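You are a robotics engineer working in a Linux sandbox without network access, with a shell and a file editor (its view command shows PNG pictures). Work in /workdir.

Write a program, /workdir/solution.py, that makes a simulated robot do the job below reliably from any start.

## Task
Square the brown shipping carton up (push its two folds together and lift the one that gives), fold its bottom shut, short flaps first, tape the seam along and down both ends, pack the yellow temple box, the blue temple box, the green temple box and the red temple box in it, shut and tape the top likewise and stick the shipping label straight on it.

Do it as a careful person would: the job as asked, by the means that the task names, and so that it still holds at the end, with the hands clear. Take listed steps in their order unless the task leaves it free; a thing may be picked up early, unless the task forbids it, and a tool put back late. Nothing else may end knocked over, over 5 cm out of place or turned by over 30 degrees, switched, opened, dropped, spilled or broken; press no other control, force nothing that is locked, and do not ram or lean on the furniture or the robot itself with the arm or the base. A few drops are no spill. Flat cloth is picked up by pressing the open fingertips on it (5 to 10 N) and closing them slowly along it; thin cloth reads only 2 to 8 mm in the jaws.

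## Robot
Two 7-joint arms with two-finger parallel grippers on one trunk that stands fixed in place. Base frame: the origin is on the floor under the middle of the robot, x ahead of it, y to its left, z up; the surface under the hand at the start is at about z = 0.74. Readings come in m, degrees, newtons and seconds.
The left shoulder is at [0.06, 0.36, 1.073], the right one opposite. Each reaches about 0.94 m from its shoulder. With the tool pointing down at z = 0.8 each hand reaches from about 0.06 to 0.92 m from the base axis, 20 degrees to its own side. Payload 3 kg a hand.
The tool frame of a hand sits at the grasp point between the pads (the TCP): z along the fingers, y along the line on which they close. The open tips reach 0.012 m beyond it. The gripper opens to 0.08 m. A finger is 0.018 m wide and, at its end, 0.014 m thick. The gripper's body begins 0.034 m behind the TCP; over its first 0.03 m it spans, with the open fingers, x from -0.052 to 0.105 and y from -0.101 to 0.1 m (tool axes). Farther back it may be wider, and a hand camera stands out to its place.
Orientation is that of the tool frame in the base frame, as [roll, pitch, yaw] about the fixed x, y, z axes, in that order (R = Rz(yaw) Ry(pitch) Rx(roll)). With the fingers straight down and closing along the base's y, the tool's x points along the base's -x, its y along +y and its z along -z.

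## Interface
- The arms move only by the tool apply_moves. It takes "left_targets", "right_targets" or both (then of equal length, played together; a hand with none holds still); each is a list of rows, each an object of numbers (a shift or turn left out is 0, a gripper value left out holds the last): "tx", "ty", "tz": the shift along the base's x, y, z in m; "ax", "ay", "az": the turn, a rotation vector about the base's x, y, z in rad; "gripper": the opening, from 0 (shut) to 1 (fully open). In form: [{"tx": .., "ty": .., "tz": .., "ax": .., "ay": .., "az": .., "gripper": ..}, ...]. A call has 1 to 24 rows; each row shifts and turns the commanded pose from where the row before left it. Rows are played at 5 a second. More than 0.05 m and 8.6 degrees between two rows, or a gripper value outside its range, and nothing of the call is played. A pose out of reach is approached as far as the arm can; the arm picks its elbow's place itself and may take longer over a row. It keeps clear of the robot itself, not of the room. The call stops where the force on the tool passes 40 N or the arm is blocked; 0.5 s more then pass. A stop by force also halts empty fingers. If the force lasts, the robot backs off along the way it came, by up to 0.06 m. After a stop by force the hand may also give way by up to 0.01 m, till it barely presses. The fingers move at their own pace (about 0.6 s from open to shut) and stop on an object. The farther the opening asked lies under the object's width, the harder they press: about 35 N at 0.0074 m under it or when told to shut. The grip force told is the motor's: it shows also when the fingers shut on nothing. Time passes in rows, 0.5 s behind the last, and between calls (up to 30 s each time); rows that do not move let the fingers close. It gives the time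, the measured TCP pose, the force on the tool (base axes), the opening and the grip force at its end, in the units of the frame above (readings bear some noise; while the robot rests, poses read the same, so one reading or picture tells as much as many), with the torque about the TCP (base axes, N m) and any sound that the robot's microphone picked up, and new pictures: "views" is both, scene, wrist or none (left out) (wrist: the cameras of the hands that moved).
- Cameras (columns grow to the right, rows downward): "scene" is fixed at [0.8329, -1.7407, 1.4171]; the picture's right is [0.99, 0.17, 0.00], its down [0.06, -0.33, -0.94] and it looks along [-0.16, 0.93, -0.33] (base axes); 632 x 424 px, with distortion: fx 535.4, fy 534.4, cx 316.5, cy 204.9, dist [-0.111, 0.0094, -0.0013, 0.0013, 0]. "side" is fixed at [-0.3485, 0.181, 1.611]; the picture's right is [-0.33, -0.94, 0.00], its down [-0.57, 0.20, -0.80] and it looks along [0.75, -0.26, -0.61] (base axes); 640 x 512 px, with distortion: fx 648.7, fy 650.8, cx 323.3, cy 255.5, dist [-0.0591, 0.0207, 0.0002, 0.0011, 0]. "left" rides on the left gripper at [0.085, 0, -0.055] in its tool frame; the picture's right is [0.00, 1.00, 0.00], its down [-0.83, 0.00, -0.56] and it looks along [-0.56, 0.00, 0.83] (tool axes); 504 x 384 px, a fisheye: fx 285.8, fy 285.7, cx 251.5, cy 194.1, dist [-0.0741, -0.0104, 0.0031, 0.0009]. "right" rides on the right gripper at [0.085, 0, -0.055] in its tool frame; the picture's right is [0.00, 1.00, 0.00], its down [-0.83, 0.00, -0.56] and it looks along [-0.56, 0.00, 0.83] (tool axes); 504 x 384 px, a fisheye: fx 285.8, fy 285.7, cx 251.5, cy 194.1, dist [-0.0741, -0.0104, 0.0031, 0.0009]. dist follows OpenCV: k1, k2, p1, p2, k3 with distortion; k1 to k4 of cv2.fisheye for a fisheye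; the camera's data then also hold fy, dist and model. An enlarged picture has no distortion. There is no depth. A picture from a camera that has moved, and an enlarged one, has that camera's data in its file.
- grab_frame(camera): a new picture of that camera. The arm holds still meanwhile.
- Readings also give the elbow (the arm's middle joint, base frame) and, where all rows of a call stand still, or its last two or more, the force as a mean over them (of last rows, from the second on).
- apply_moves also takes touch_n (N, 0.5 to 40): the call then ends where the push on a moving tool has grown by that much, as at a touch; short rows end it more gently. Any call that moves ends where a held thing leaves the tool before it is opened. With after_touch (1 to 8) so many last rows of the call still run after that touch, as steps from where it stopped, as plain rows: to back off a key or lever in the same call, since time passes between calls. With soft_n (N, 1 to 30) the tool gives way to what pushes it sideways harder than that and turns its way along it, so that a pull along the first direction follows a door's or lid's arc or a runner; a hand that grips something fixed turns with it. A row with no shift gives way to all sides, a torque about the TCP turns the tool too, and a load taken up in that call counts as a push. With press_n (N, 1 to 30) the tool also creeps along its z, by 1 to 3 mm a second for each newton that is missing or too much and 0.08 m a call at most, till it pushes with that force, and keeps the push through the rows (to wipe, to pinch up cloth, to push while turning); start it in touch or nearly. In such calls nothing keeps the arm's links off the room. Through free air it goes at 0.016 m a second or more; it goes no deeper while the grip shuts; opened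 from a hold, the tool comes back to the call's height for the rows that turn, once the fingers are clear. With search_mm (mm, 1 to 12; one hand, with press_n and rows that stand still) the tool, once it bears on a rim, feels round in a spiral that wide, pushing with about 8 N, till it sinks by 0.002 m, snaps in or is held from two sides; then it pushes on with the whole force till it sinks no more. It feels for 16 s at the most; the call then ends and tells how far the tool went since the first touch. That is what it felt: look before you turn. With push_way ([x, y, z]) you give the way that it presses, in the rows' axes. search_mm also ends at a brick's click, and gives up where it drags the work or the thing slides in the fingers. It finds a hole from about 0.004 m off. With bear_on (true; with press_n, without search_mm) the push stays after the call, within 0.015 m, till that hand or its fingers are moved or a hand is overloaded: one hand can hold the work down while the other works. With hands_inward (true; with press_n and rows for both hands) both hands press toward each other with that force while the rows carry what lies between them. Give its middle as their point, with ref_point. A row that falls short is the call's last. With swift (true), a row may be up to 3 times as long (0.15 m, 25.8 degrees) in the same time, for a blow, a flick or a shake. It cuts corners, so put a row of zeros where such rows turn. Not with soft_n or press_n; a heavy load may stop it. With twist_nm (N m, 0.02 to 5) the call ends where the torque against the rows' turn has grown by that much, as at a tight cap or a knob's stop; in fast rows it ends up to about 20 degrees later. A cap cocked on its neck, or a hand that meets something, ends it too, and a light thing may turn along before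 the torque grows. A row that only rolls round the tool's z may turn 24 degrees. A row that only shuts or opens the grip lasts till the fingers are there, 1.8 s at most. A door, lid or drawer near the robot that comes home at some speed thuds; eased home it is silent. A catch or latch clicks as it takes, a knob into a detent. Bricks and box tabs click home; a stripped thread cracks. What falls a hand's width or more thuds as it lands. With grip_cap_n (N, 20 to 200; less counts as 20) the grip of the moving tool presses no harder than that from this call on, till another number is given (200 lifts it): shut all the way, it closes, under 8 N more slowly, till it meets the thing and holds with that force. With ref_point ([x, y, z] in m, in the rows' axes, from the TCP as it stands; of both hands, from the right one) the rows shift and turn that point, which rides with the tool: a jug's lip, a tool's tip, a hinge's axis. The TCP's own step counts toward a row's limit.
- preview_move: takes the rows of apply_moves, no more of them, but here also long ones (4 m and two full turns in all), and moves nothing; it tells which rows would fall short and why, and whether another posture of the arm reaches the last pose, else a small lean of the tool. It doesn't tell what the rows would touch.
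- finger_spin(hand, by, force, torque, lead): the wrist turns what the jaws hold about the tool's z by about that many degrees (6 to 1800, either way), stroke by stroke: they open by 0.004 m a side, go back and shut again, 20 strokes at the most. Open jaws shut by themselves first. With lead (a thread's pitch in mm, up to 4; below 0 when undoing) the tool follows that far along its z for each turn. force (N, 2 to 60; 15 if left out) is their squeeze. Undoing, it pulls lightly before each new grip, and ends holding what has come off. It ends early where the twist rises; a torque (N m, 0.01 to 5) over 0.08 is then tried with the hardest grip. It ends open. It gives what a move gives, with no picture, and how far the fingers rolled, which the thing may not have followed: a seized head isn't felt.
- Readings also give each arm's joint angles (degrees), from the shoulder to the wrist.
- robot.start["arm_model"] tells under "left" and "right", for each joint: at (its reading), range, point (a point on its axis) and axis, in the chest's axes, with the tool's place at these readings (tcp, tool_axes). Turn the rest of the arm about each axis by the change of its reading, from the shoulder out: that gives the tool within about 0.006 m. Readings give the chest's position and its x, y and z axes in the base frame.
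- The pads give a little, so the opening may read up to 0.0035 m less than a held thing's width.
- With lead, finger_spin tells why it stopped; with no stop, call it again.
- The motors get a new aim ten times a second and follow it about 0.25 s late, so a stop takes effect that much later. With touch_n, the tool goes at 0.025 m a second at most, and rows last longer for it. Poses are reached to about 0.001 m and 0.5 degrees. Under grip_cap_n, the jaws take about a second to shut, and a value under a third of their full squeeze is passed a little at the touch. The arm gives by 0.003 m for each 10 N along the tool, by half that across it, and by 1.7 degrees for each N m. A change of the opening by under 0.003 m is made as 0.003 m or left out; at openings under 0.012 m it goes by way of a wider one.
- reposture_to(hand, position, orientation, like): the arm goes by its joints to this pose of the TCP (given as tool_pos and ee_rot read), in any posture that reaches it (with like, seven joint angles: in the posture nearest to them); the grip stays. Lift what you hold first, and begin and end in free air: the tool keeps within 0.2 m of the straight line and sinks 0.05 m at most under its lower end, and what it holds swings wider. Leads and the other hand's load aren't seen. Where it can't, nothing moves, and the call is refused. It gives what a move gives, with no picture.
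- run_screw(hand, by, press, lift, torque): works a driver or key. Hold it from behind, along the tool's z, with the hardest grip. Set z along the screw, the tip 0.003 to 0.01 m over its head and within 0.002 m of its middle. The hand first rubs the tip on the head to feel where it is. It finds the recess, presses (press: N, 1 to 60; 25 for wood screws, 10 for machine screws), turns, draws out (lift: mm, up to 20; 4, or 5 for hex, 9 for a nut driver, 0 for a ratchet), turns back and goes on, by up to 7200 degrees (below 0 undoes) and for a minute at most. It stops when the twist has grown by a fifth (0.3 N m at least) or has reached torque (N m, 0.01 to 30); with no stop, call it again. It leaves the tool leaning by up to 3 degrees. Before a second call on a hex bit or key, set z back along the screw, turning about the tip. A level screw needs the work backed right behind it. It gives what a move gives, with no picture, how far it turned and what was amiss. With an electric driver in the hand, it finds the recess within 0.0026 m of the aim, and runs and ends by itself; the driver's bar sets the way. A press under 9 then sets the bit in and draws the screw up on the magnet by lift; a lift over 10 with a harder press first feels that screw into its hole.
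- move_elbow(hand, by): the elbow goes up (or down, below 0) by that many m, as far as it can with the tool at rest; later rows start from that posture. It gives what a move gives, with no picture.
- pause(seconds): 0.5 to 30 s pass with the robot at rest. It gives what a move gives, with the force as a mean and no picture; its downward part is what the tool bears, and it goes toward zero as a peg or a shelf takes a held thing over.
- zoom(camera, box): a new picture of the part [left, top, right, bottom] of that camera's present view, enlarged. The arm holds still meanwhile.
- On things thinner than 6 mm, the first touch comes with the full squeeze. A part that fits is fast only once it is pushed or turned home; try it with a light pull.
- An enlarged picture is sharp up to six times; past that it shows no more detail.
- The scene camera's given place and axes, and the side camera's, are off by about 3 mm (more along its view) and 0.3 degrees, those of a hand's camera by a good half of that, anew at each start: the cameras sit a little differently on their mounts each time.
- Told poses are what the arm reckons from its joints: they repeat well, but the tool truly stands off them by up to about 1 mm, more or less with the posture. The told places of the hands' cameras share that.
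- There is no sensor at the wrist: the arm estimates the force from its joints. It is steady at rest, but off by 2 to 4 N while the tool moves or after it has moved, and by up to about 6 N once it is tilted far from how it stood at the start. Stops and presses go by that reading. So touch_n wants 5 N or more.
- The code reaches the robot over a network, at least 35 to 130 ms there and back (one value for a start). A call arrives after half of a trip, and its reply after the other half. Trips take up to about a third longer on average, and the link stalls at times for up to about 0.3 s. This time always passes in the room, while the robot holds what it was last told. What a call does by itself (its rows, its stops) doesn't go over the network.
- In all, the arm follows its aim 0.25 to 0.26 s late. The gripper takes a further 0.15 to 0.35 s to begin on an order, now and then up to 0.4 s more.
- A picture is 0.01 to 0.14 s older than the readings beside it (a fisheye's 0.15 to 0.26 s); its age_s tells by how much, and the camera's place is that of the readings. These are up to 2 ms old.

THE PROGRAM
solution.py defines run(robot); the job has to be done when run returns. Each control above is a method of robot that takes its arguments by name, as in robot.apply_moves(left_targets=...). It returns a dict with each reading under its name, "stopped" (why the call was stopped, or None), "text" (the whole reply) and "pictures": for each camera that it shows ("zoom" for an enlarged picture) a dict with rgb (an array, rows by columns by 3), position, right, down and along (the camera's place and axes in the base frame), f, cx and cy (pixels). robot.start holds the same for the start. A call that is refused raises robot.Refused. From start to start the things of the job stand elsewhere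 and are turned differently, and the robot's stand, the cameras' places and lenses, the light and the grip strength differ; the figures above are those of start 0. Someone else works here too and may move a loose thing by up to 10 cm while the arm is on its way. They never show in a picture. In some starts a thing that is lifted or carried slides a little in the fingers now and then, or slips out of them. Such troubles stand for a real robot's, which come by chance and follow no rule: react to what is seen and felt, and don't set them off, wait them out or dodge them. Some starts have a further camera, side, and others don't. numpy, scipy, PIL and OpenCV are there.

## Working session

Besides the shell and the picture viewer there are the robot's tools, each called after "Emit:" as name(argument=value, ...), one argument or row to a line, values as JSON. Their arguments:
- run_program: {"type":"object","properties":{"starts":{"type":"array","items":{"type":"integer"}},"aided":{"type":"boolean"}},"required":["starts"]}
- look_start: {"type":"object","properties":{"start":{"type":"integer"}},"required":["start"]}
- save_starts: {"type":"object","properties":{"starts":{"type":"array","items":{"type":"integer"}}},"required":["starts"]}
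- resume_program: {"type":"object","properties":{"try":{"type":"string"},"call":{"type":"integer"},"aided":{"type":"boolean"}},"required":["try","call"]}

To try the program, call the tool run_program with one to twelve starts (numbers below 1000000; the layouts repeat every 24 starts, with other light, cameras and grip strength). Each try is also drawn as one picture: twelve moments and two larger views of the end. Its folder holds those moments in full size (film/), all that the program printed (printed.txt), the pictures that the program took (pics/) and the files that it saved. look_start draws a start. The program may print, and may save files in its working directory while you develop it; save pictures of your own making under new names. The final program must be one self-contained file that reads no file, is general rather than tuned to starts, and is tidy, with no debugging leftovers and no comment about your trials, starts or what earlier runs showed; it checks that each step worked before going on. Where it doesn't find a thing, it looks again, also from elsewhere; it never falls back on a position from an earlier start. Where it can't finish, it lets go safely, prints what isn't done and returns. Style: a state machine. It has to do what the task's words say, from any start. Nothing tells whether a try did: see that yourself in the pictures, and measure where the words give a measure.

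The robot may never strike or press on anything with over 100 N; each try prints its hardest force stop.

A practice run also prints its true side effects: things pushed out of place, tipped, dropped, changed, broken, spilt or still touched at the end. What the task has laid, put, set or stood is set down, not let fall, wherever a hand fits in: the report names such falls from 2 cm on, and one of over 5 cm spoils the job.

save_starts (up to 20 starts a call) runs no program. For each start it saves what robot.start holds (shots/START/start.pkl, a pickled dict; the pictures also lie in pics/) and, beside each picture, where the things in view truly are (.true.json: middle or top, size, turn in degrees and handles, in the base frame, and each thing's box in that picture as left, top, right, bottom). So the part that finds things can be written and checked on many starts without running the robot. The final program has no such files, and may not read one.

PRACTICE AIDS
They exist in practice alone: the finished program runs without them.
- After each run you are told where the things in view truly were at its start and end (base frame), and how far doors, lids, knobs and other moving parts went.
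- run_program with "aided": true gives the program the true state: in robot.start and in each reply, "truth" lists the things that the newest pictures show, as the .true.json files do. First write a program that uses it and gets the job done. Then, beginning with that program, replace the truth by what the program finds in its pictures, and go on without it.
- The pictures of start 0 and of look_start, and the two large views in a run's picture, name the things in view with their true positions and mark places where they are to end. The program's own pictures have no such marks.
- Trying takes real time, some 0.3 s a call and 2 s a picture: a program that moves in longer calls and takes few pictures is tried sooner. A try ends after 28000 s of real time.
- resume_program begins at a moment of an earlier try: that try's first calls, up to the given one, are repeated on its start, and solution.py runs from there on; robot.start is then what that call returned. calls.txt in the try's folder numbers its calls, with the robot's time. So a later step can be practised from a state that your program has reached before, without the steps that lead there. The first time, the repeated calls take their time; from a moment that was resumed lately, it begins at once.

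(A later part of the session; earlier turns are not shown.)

```bash
cd /workdir; ls; ls runs | tail; cat dev/lib0.py
```

```text
dev
pics
runs
shots
solution.py
start0
003_start3
004_start3
005_start3
006_start3
007_start2
008_start3
009_start3
010_start3
011_start3
import os, sys, time, json, pickle
import numpy as np, cv2
from scipy.spatial.transform import Rotation as Rot
np.set_printoptions(precision=4, suppress=True, linewidth=200)
A=lambda *x: np.array(x if len(x)>1 else x[0],float)
def unit(v): v=np.asarray(v,float); return v/np.linalg.norm(v)
def rot(axis,deg): return Rot.from_rotvec(unit(axis)*np.radians(deg)).as_matrix()
Z=A(0,0,1)
def tool(z,y=None,x=None):
    z=unit(z)
    if y is not None:
        y=unit(A(y)-z*np.dot(y,z)); x=np.cross(y,z)
    else:
        x=unit(A(x)-z*np.dot(x,z)); y=np.cross(z,x)
    return np.column_stack([x,y,z])
def down(yaw): return rot(Z,yaw)@np.diag([-1.,1,-1])
CAM_P=A(0.085,0,-0.055); CAM_A=A(-0.5625,0,0.8268)
def look_pose(target,dist,R):
    "TCP position so that the hand camera at orientation R looks at target from dist"
    return A(target)-dist*(R@CAM_A)-R@CAM_P
class Bot:
    def __init__(s,robot):
        s.r=robot; s.last=dict(robot.start); s.truth={}
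        s.note(robot.start)
        s.cmd={h:s.pose(h) for h in('left','right')}
    def note(s,r):
        for k,v in r.items():
            if k!='pictures': s.last[k]=v
        for t in r.get('truth',[]) or []: s.truth[t['name'].replace('brown shipping ','')]=t
        return r
    def pose(s,h):
        return A(s.last[h+'_tool_pos']), Rot.from_euler('xyz',s.last[h+'_ee_rot'],degrees=True).as_matrix()
    def force(s,h): return A(s.last[h+'_ft_force'])
    def joints(s,h): return A(s.last[h+'_joint angles'])
    def sync(s):
        s.cmd={h:s.pose(h) for h in('left','right')}
    def show(s,tag=''):
        o=f'{tag} t={s.last["t"]}'
        for h in('left','right'):
            o+=f' | {h[0]} {s.pose(h)[0]} F{s.force(h).round(1)} w{s.last[h+"_width"]:.4f}'
        if s.last.get('stopped'): o+=' STOP '+str(s.last['stopped'])
        print(o,flush=True)
    def go(s,left=None,right=None,step=0.04,ang=8.0,grip=None,n=None,hold=0,**kw):
        "left/right: (p,R) or list of such; waypoints of both hands are played together"
        tr={}
        for h,w in(('left',left),('right',right)):
            if w is None: continue
            if isinstance(w,tuple): w=[w]
            tr[h]=w
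        m=max(len(w) for w in tr.values())
        rows={h:[] for h in tr}
        cur={h:s.cmd[h] for h in tr}
        for i in range(m):
            nx={}
            k=n or 1
            for h in tr:
                w=tr[h][min(i,len(tr[h])-1)]
                p=cur[h][0] if w[0] is None else A(w[0]); R=cur[h][1] if len(w)<2 or w[1] is None else w[1]
                nx[h]=(p,R)
                rv=Rot.from_matrix(R@cur[h][1].T).as_rotvec()
                k=max(k,int(np.ceil(np.linalg.norm(p-cur[h][0])/step-1e-9)),int(np.ceil(np.degrees(np.linalg.norm(rv))/ang-1e-9)))
            for h in tr:
                w=tr[h][min(i,len(tr[h])-1)]
                d=(nx[h][0]-cur[h][0])/k; rv=Rot.from_matrix(nx[h][1]@cur[h][1].T).as_rotvec()/k
                for j in range(k):
                    row=dict(tx=d[0],ty=d[1],tz=d[2],ax=rv[0],ay=rv[1],az=rv[2])
                    if len(w)>2 and w[2] is not None: row['gripper']=w[2]
                    rows[h].append({a:float(b) for a,b in row.items()})
                cur[h]=nx[h]
        for h in tr: rows[h]+= [dict(tx=0.0)]*hold
        N=len(next(iter(rows.values())))
        views=kw.pop('views',None)
        for i in range(0,N,24):
            a={h+'_targets':rows[h][i:i+24] for h in rows}
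            if views and i+24>=N: a['views']=views
            r=s.note(s.r.apply_moves(**a,**kw))
            if r['stopped']:
                for h in tr: s.cmd[h]=s.pose(h)
                return r
        for h in tr: s.cmd[h]=cur[h]
        return r
    def grip(s,h,v,**kw):
        return s.note(s.r.apply_moves(**{h+'_targets':[dict(gripper=float(v))]},**kw))
    def repo(s,h,p,R,like=None):
        kw={} if like is None else dict(like=[float(x) for x in like])
        r=s.note(s.r.reposture_to(hand=h,position=[float(x) for x in p],orientation=[float(x) for x in Rot.from_matrix(R).as_euler('xyz',degrees=True)],**kw))
        s.cmd[h]=s.pose(h); return r
    def pic(s,c):
        r=s.note(s.r.grab_frame(camera=c)); return r['pictures'][c]
    def zoom(s,c,box):
        r=s.note(s.r.zoom(camera=c,box=[int(b) for b in box])); return r['pictures']['zoom']

def project(cam,P):
    P=np.atleast_2d(A(P))-cam['position']
    c=np.column_stack([P@cam['right'],P@cam['down'],P@cam['along']])
    fy=cam.get('fy',cam['f']); m=cam.get('model')
    if m=='fisheye':
        r=np.hypot(c[:,0],c[:,1])+1e-12; th=np.arctan2(r,c[:,2]); k=cam['dist']
        d=th*(1+k[0]*th**2+k[1]*th**4+k[2]*th**6+k[3]*th**8)
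        x,y=c[:,0]/r*d,c[:,1]/r*d
    else:
        x,y=c[:,0]/c[:,2],c[:,1]/c[:,2]
        if m=='radial':
            k=cam['dist']; r2=x*x+y*y; g=1+k[0]*r2+k[1]*r2**2+k[4]*r2**3
            x,y=x*g+2*k[2]*x*y+k[3]*(r2+2*x*x), y*g+k[2]*(r2+2*y*y)+2*k[3]*x*y
    return np.column_stack([cam['cx']+cam['f']*x,cam['cy']+fy*y])
def rays(cam,uv):
    uv=np.atleast_2d(A(uv)); fy=cam.get('fy',cam['f']); m=cam.get('model')
    x,y=(uv[:,0]-cam['cx'])/cam['f'],(uv[:,1]-cam['cy'])/fy
    if m=='fisheye':
        d=np.hypot(x,y)+1e-12; th=d.copy(); k=cam['dist']
        for _ in range(12): th=d/(1+k[0]*th**2+k[1]*th**4+k[2]*th**6+k[3]*th**8)
        c=np.column_stack([x/d*np.sin(th),y/d*np.sin(th),np.cos(th)])
    else:
        if m=='radial':
            k=cam['dist']; x0,y0=x.copy(),y.copy()
            for _ in range(12):
                r2=x*x+y*y; g=1+k[0]*r2+k[1]*r2**2+k[4]*r2**3
                x,y=(x0-2*k[2]*x*y-k[3]*(r2+2*x*x))/g,(y0-k[2]*(r2+2*y*y)-2*k[3]*x*y)/g
        c=np.column_stack([x,y,np.ones_like(x)]); c/=np.linalg.norm(c,axis=1)[:,None]
    return c@np.array([cam['right'],cam['down'],cam['along']])
def onplane(cam,uv,z):
    d=rays(cam,uv); t=(z-cam['position'][2])/d[:,2]
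    return cam['position']+d*t[:,None]
def loadcam(png):
    c=json.load(open(png[:-4]+'.json'))
    for k in('position','right','down','along','dist'):
        if k in c: c[k]=A(c[k])
    c['rgb']=cv2.imread(png)[:,:,::-1].copy(); return c
def ortho(cam,o,ex,ey,w,h,res):
    "picture of the plane through o; columns along ex, rows along ey"
    X,Y=np.meshgrid((np.arange(w)-w/2+.5)*res,(np.arange(h)-h/2+.5)*res)
    P=A(o)+X[...,None]*A(ex)+Y[...,None]*A(ey)
    uv=project(cam,P.reshape(-1,3)).reshape(h,w,2).astype(np.float32)
    return cv2.remap(cam['rgb'],uv[...,0],uv[...,1],cv2.INTER_CUBIC)
def zoom_at(b,c,cam,P,half):
    u,v=project(cam,P)[0]; H,W=cam['rgb'].shape[:2]
    hv=half*H/W
    u=np.clip(u,half,W-half); v=np.clip(v,hv,H-hv)
    return b.zoom(c,[u-half,v-hv,u+half,v+hv])

class Arm:
    def __init__(s,m,chest=(0,0,1.073)):
        s.at=A(m['at']); s.lo,s.hi=A(m['range']).T; s.pt=A(m['point'])+A(chest); s.ax=A(m['axis'])
        s.ax/=np.linalg.norm(s.ax,axis=1)[:,None]
        s.tcp=A(m['tcp'])+A(chest); s.R=A(m['tool_axes']).T
        s.K=[np.array([[0,-a[2],a[1]],[a[2],0,-a[0]],[-a[1],a[0],0]]) for a in s.ax]
        s.K2=[k@k for k in s.K]
    def fk(s,q):
        R=np.eye(3); t=np.zeros(3); P=[];X=[]
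        d=np.radians(A(q)-s.at)
        for i in range(7):
            P.append(R@s.pt[i]+t); X.append(R@s.ax[i])
            Q=np.eye(3)+np.sin(d[i])*s.K[i]+(1-np.cos(d[i]))*s.K2[i]
            t=t+R@(s.pt[i]-Q@s.pt[i]); R=R@Q
        return R@s.tcp+t,R@s.R,A(P),A(X)
    def ik(s,p,R,q0,margin=4,it=80,pull=None):
        q=A(q0).copy()
        for k in range(it):
            a,B,P,X=s.fk(q)
            e=np.r_[p-a,0.3*Rot.from_matrix(R@B.T).as_rotvec()]
            if np.linalg.norm(e)<2e-4 and (pull is None or k>15): break
            J=np.vstack([np.cross(X,a-P).T,0.3*X.T])
            act=np.ones(7)
            for _ in range(3):
                Ja=J*act; Ji=Ja.T@np.linalg.inv(Ja@Ja.T+4e-4*np.eye(6))
                dq=Ji@e
                if pull is not None and k<15: dq+=act*((np.eye(7)-Ji@Ja)@np.radians(pull-q))*0.3
                dq=np.degrees(dq); dq*=min(1,20/(np.abs(dq).max()+1e-9))
                bad=((q+dq<s.lo+margin)&(dq<0)&(q<=s.lo+margin+1e-6))|((q+dq>s.hi-margin)&(dq>0)&(q>=s.hi-margin-1e-6))
                if not (bad&(act>0)).any(): break
                act[bad]=0
            q=np.clip(q+dq,s.lo+margin,s.hi-margin)
        return q,np.linalg.norm(e)
def arms():
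    m=pickle.load(open('/workdir/shots/0/start.pkl','rb'))['arm_model']
    return {h:Arm(m[h]) for h in m}
def grid(im,res,stepmm,x0=0,y0=0):
    im=np.ascontiguousarray(im); h,w=im.shape[:2]; k=0.001/res
    for x in range(-1000,1000,stepmm):
        px=int(w/2+(x-x0)*k)
        if 0<=px<w: cv2.line(im,(px,0),(px,h),(0,200,255) if x else (0,255,0),1); cv2.putText(im,str(x),(px+2,12),0,0.4,(255,0,0))
        py=int(h/2+(x-y0)*k)
        if 0<=py<h: cv2.line(im,(0,py),(w,py),(0,200,255) if x else (0,255,0),1); cv2.putText(im,str(x),(2,py-2),0,0.4,(255,0,0))
    return im

class Fr:
    def __init__(s,o,yaw): s.o=A(o); s.yaw=yaw; s.R=rot(Z,yaw); s.u,s.v=s.R[:,0],s.R[:,1]
    def __call__(s,u,v,z): return s.o+s.R@A(u,v,z)
    def loc(s,p): return s.R.T@(A(p)-s.o)
    def tool(s,z,y=None,x=None): return s.R@tool(z,y,x)
def tip(p,R,off=(0,0,0.012)): return (A(p)-R@A(off),R)
def rep(b,F,tag=''):
    T={t['name'].replace('brown shipping ',''):t for t in b.last.get('truth',[])}
    o=f'{tag} t={b.last["t"]} '
    if 'carton' in T: o+=f"C{F.loc(T['carton']['centre']).round(3)} yaw{T['carton']['yaw']-F.yaw:.0f} tilt{T['carton']['tilt']} "
    for n in sorted(T):
        if 'now' in T[n]: o+=''.join(w[:2] if w in('back','bottom') else w[0] for w in n.split()[1:]).replace('f','',0)+f"={T[n]['now']:.0f} "
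    for h in('left','right'): o+=f"| {h[0]}{F.loc(b.pose(h)[0]).round(3)} F{(F.R.T@b.force(h)).round(0)} w{b.last[h+'_width']*1000:.0f}"
    if b.last.get('stopped'): o+=' STOP '+str(b.last['stopped'])
    print(o,flush=True)
```

```bash
cd /workdir; cat solution.py; ls dev; cat dev/mos.py; cat shots/3/pics/000_scene.true.json | head -150
```

```text
import sys; sys.path.insert(0,'/workdir/dev')
from lib0 import *
def run(robot):
    b=Bot(robot)
    F=Fr((0.645,-0.168,0.74),-45)
    rep(b,F)
    p0=b.cmd['right'][0]
    def arc(a): 
        t=np.radians(a); t0=np.radians(86)
        return p0+0.17*((np.cos(t)-np.cos(t0))*F.u+(np.sin(t)-np.sin(t0))*Z)
    r=b.go(right=(p0,None),hold=8,press_n=16,push_way=[0,0,-1],bear_on=True); rep(b,F,'press'); print(r['text'].split('\n')[-3:])
    b.sync()
    b.go(left=(F(-0.18,-0.01,0.10),None),step=0.01); b.go(left=(F(-0.36,-0.01,0.2),None),views='scene'); rep(b,F,'left off')
    prev=86
    for a in (95,105,115,125,135,142):
        d=arc(a)-arc(prev); prev=a
        b.cmd['right']=(b.pose('right')[0],b.cmd['right'][1])
        b.go(right=(b.cmd['right'][0]+d,None),step=0.004,press_n=16 if a<=105 else 10,push_way=[0,0,-1],bear_on=True,views='scene'); rep(b,F,a)
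    b.sync()
    b.go(right=(b.cmd['right'][0]+Z*0.08+F.u*0.14,None),step=0.01,views='scene'); rep(b,F,'off')
    b.go(right=(b.cmd['right'][0]+Z*0.08+F.u*0.05,None),step=0.02,views='scene'); rep(b,F,'off')
    b.note(robot.pause(seconds=20)); rep(b,F,'wait')
__pycache__
last.sh
lib0.py
m.png
mos.py
tab.py
tab2.py
import sys, cv2, numpy as np
def mos(files, out, cols=3, w=632):
    ims=[]
    for f in files:
        im=cv2.imread(f)
        if im is None: im=np.zeros((100,100,3),np.uint8)
        s=w/im.shape[1]
        im=cv2.resize(im,None,fx=s,fy=s,interpolation=cv2.INTER_AREA if s<1 else cv2.INTER_CUBIC)
        cv2.putText(im,'/'.join(f.split('/')[-3:]),(3,14),0,0.45,(0,255,255),1)
        ims.append(im)
    h=max(i.shape[0] for i in ims)
    rows=(len(ims)+cols-1)//cols
    M=np.zeros((rows*h,cols*w+2,3),np.uint8)
    for k,i in enumerate(ims):
        M[(k//cols)*h:(k//cols)*h+i.shape[0],(k%cols)*w:(k%cols)*w+i.shape[1]]=i
    cv2.imwrite(out,M)
if __name__=='__main__':
    mos(sys.argv[4:],sys.argv[1],int(sys.argv[2]),int(sys.argv[3]))
{"time_s": 0.0, "things": [{"name": "brown shipping carton", "centre": [0.645, -0.168, 0.742], "size": [0.24, 0.101, 0.004], "yaw": -45.0, "tilt": 0, "foot_top_z": [0.74, 0.743], "box": [290, 250, 405, 287]}, {"name": "yellow temple box", "centre": [0.457, -0.094, 0.757], "size": [0.116, 0.042, 0.034], "yaw": 47.0, "tilt": 0, "foot_top_z": [0.74, 0.774], "box": [280, 271, 361, 330]}, {"name": "brown shipping carton inside", "top": [0.613, -0.2, 0.828], "size": [0.228, 0.158], "yaw": -45.0}, {"name": "blue temple box", "centre": [0.401, -0.038, 0.757], "size": [0.116, 0.042, 0.034], "yaw": 43.0, "tilt": 0, "foot_top_z": [0.74, 0.774], "box": [236, 289, 317, 355]}, {"name": "green temple box", "centre": [0.564, 0.012, 0.757], "size":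 [0.116, 0.042, 0.034], "yaw": 46.0, "tilt": 0, "foot_top_z": [0.74, 0.774], "box": [220, 243, 287, 292]}, {"name": "red temple box", "centre": [0.507, 0.068, 0.757], "size": [0.116, 0.042, 0.034], "yaw": 43.0, "tilt": 0, "foot_top_z": [0.74, 0.774], "box": [178, 256, 244, 311]}, {"name": "shipping label", "centre": [0.634, 0.139, 0.815], "size": [0.076, 0.114, 0.0], "yaw": -45.0, "tilt": 0, "foot_top_z": [0.814, 0.816], "box": [146, 204, 219, 232]}, {"name": "label feeder", "centre": [0.653, 0.158, 0.777], "size": [0.12, 0.118, 0.075], "yaw": -45.0, "tilt": 0, "foot_top_z": [0.74, 0.815], "box": [128, 199, 221, 271]}, {"name": "brown shipping carton left bottom flap", "centre": [0.556, -0.207, 0.749], "handles": [[0.551, -0.251, 0.75]], "moves": "turns", "axis": [0.71, -0.71, 0.03], "pivot": [0.587, -0.177, 0.749], "now": 0.0, "shut_open": [90.0, 0.0], "box": [335, 249, 442, 303]}, {"name": "brown shipping carton front bottom flap", "centre": [0.578, -0.235, 0.742], "handles": [[0.526, -0.232, 0.742]], "moves": "turns", "axis": [-0.71, 0.71, 0.0], "pivot": [0.609, -0.204, 0.742], "now": 0.0, "shut_open": [90.0, 0.0], "box": [337, 251, 466, 307]}, {"name": "brown shipping carton left wall", "centre": [0.62, -0.144, 0.749], "moves": "turns", "axis": [-0.71, -0.71, 0.0], "pivot": [0.68, -0.204, 0.75], "now": 2.0, "shut_open": [90.0, 0.0], "box": [292, 234, 401, 285]}, {"name": "brown shipping carton back bottom flap", "centre": [0.699, -0.355, 0.752], "handles": [[0.702, -0.407, 0.752]], "moves": "turns", "axis": [0.71, -0.71, 0.0], "pivot": [0.729, -0.324, 0.752], "now": 0.0, "shut_open": [90.0, 0.0], "box": [404, 215, 511, 265]}, {"name": "brown shipping carton left top flap", "centre": [0.684, -0.08, 0.749], "handles": [[0.708, -0.055, 0.749]], "moves": "turns", "axis":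 [-0.71, 0.71, -0.03], "pivot": [0.653, -0.111, 0.749], "now": 0.0, "shut_open": [90.0, 0.0], "box": [261, 223, 359, 264]}, {"name": "brown shipping carton front top flap", "centre": [0.711, -0.102, 0.742], "handles": [[0.736, -0.078, 0.742]], "moves": "turns", "axis": [0.71, -0.71, 0.0], "pivot": [0.681, -0.133, 0.742], "now": 0.0, "shut_open": [90.0, 0.0], "box": [260, 232, 357, 266]}, {"name": "brown shipping carton right bottom flap", "centre": [0.726, -0.377, 0.745], "handles": [[0.682, -0.382, 0.744]], "moves": "turns", "axis": [-0.71, 0.71, -0.03], "pivot": [0.757, -0.346, 0.745], "now": -0.0, "shut_open": [90.0, 0.0], "box": [463, 229, 509, 257]}, {"name": "brown shipping carton back wall", "centre": [0.765, -0.289, 0.752], "moves": "turns", "axis": [-0.71, -0.71, 0.0], "pivot": [0.85, -0.373, 0.75], "now": 178.0, "shut_open": [90.0, 0.0], "box": [359, 204, 473, 250]}]}
```

```bash
cd /workdir; ls shots/3/pics runs/011_start3 runs/011_start3/film; /usr/bin/env python3 dev/mos.py dev/m.png 2 760 shots/3/pics/000_scene.png shots/3/pics/000_side.png shots/3/pics/000_left.png shots/3/pics/000_right.png; cat runs/011_start3/calls.txt | cut -c1-200; cat dev/last.sh
```

```text
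runs/011_start3:
calls.txt
film
film.png
pics
printed.txt
solution.py

runs/011_start3/film:
00_0s.png
01_6s.png
02_18s.png
03_24s.png
04_33s.png
05_35s.png
06_39s.png
07_41s.png
08_46s.png
09_50s.png
10_72s.png
11_73s.png

shots/3/pics:
000_left.json
000_left.png
000_left.true.json
000_right.json
000_right.png
000_right.true.json
000_scene.json
000_scene.png
000_scene.true.json
000_side.json
000_side.png
000_side.true.json
1 3.8 s apply_moves
2 6.1 s apply_moves
3 6.9 s apply_moves
4 9.6 s apply_moves
5 13.0 s apply_moves
6 14.4 s apply_moves
7 16.0 s apply_moves
8 17.2 s apply_moves
9 18.3 s apply_moves
10 19.8 s apply_moves
11 22.1 s apply_moves
12 24.1 s apply_moves
13 26.1 s apply_moves
14 28.6 s apply_moves
15 30.9 s apply_moves
16 32.9 s apply_moves
17 34.9 s apply_moves
18 37.1 s apply_moves
19 39.3 s apply_moves
20 41.5 s apply_moves
21 43.7 s apply_moves
22 45.5 s apply_moves
23 50.3 s apply_moves
24 51.9 s apply_moves
25 72.5 s pause
d=$(ls -d /workdir/runs/* | tail -1); echo $d
```

View /workdir/dev/m.png

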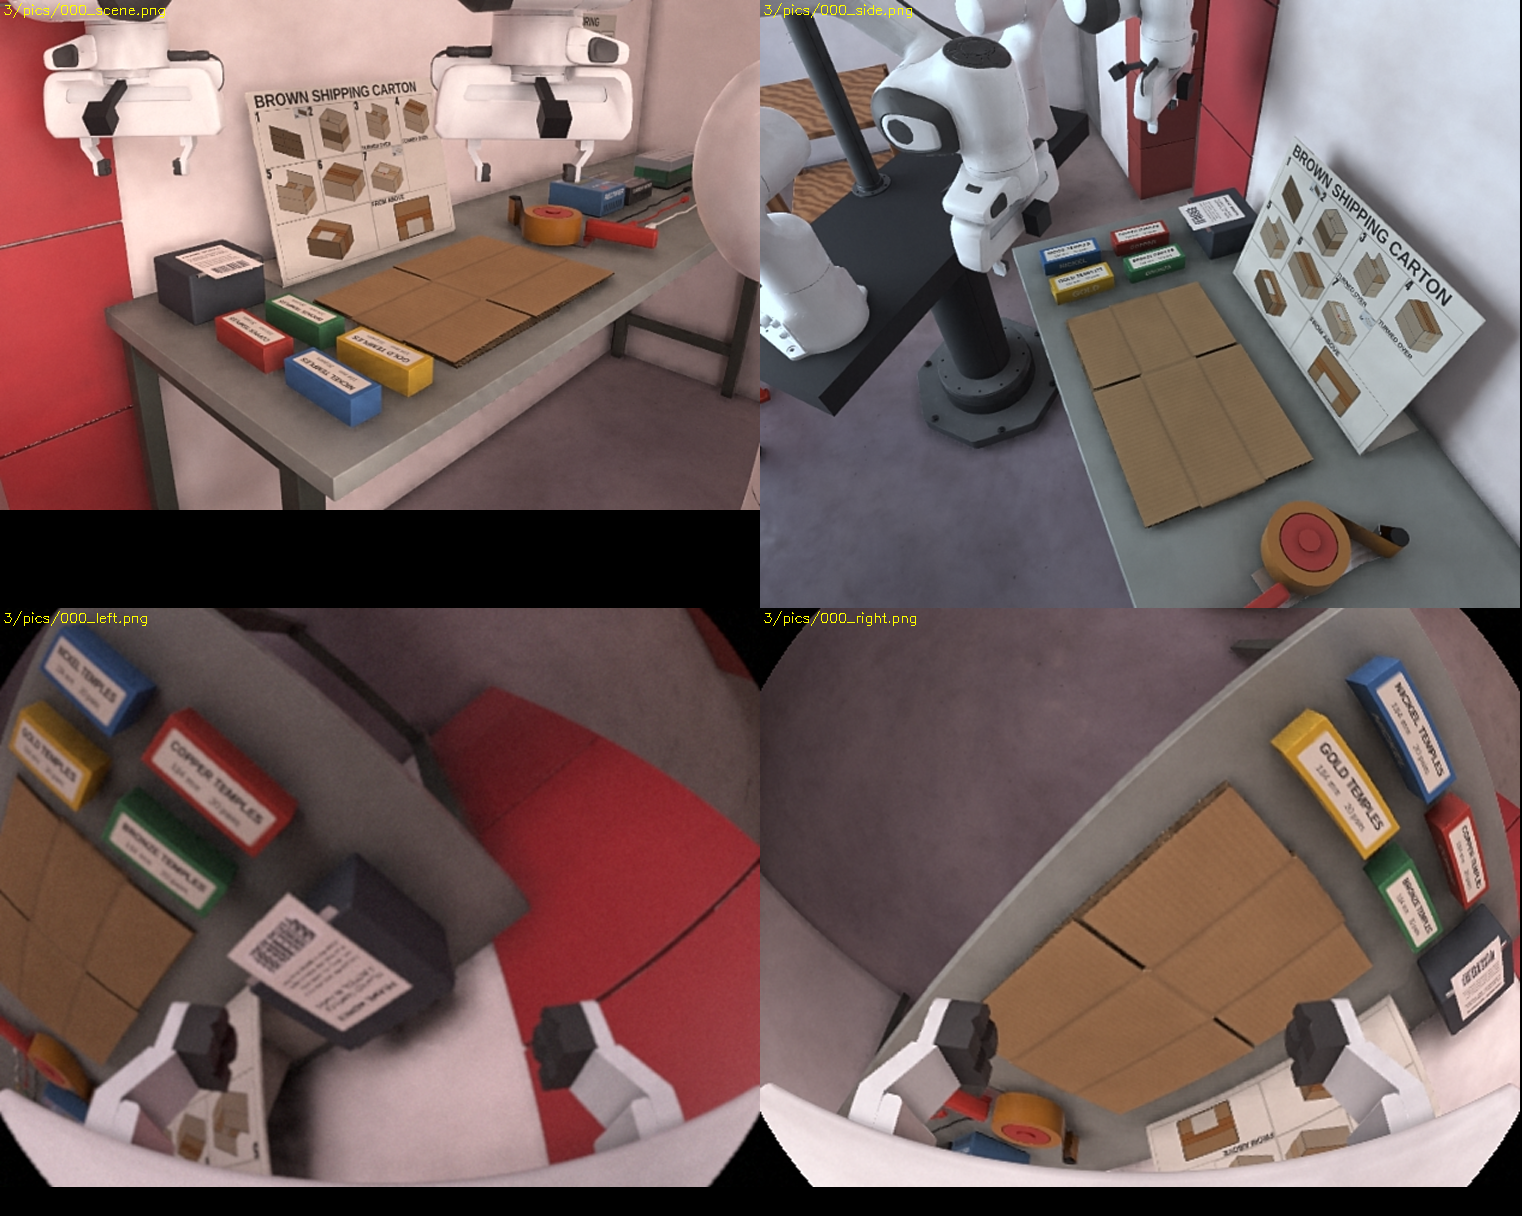

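```bash
cd /workdir; for d in runs/*; do echo $d $(ls $d/pics | wc -l) $(ls $d | grep -v -E 'calls|film|pics|printed|solution'); done; ls runs/00[2-7]*/pics | grep png | tr '\n' ' '; python3 - <<'E'
import json,glob
for s in range(24):
    for f in sorted(glob.glob(f'shots/{s}/pics/*.true.json')):
        T=[t for t in json.load(open(f))['things'] if 'gun' in t['name']]
        if T: print(s,{k:v for k,v in T[0].items() if k not in('box','name')}); break
E
```

```text
runs/003_start3 8
runs/004_start3 26
runs/005_start3 12
runs/006_start3 28
runs/007_start2 24
runs/008_start3 26
runs/009_start3 26
runs/010_start3 28
runs/011_start3 20
000_left.png 000_right.png 000_scene.png 000_side.png 000_left.png 000_right.png 000_scene.png 000_side.png 001_zoom.png 002_zoom.png 003_zoom.png 004_zoom.png 005_zoom.png 006_zoom.png 007_zoom.png 008_zoom.png 009_zoom.png 000_left.png 000_right.png 000_scene.png 000_side.png 001_right.png 002_right.png 000_left.png 000_right.png 000_scene.png 000_side.png 001_right.png 002_zoom.png 003_right.png 004_zoom.png 005_right.png 007_zoom.png 008_side.png 010_zoom.png 011_zoom.png 012_zoom.png 000_left.png 000_right.png 000_scene.png 000_side.png 003_zoom.png 004_zoom.png 007_zoom.png 008_zoom.png 010_zoom.png 012_zoom.png 014_zoom.png 016_zoom.png 
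```

```bash
cd /workdir; python3 dev/mos.py dev/m.png 3 500 runs/006_start3/pics/00[1-7]*.png runs/006_start3/pics/01[0-2]*.png runs/004_start3/pics/00[1-3]*.png; cat runs/006_start3/printed.txt | cut -c1-300 | head -20
```

```text
 t=3.0 | l [0.506  0.1841 0.9805] F[ 0.   0.1 -0.8] w0.0799 | r [ 0.8485 -0.3603  0.9347] F[-0.7 -0.2 -0.3] w0.0799
 t=4.8 | l [0.5057 0.1843 0.9805] F[ 0.9 -0.5 -0.9] w0.0799 | r [ 0.8919 -0.273   0.9009] F[ 2.8 -2.1  2.1] w0.0799
 t=7.9 | l [0.5056 0.1844 0.9806] F[ 0.5 -0.9 -2. ] w0.0799 | r [ 0.8858 -0.453   0.9009] F[ 1.6 -0.7  0.6] w0.0799
```

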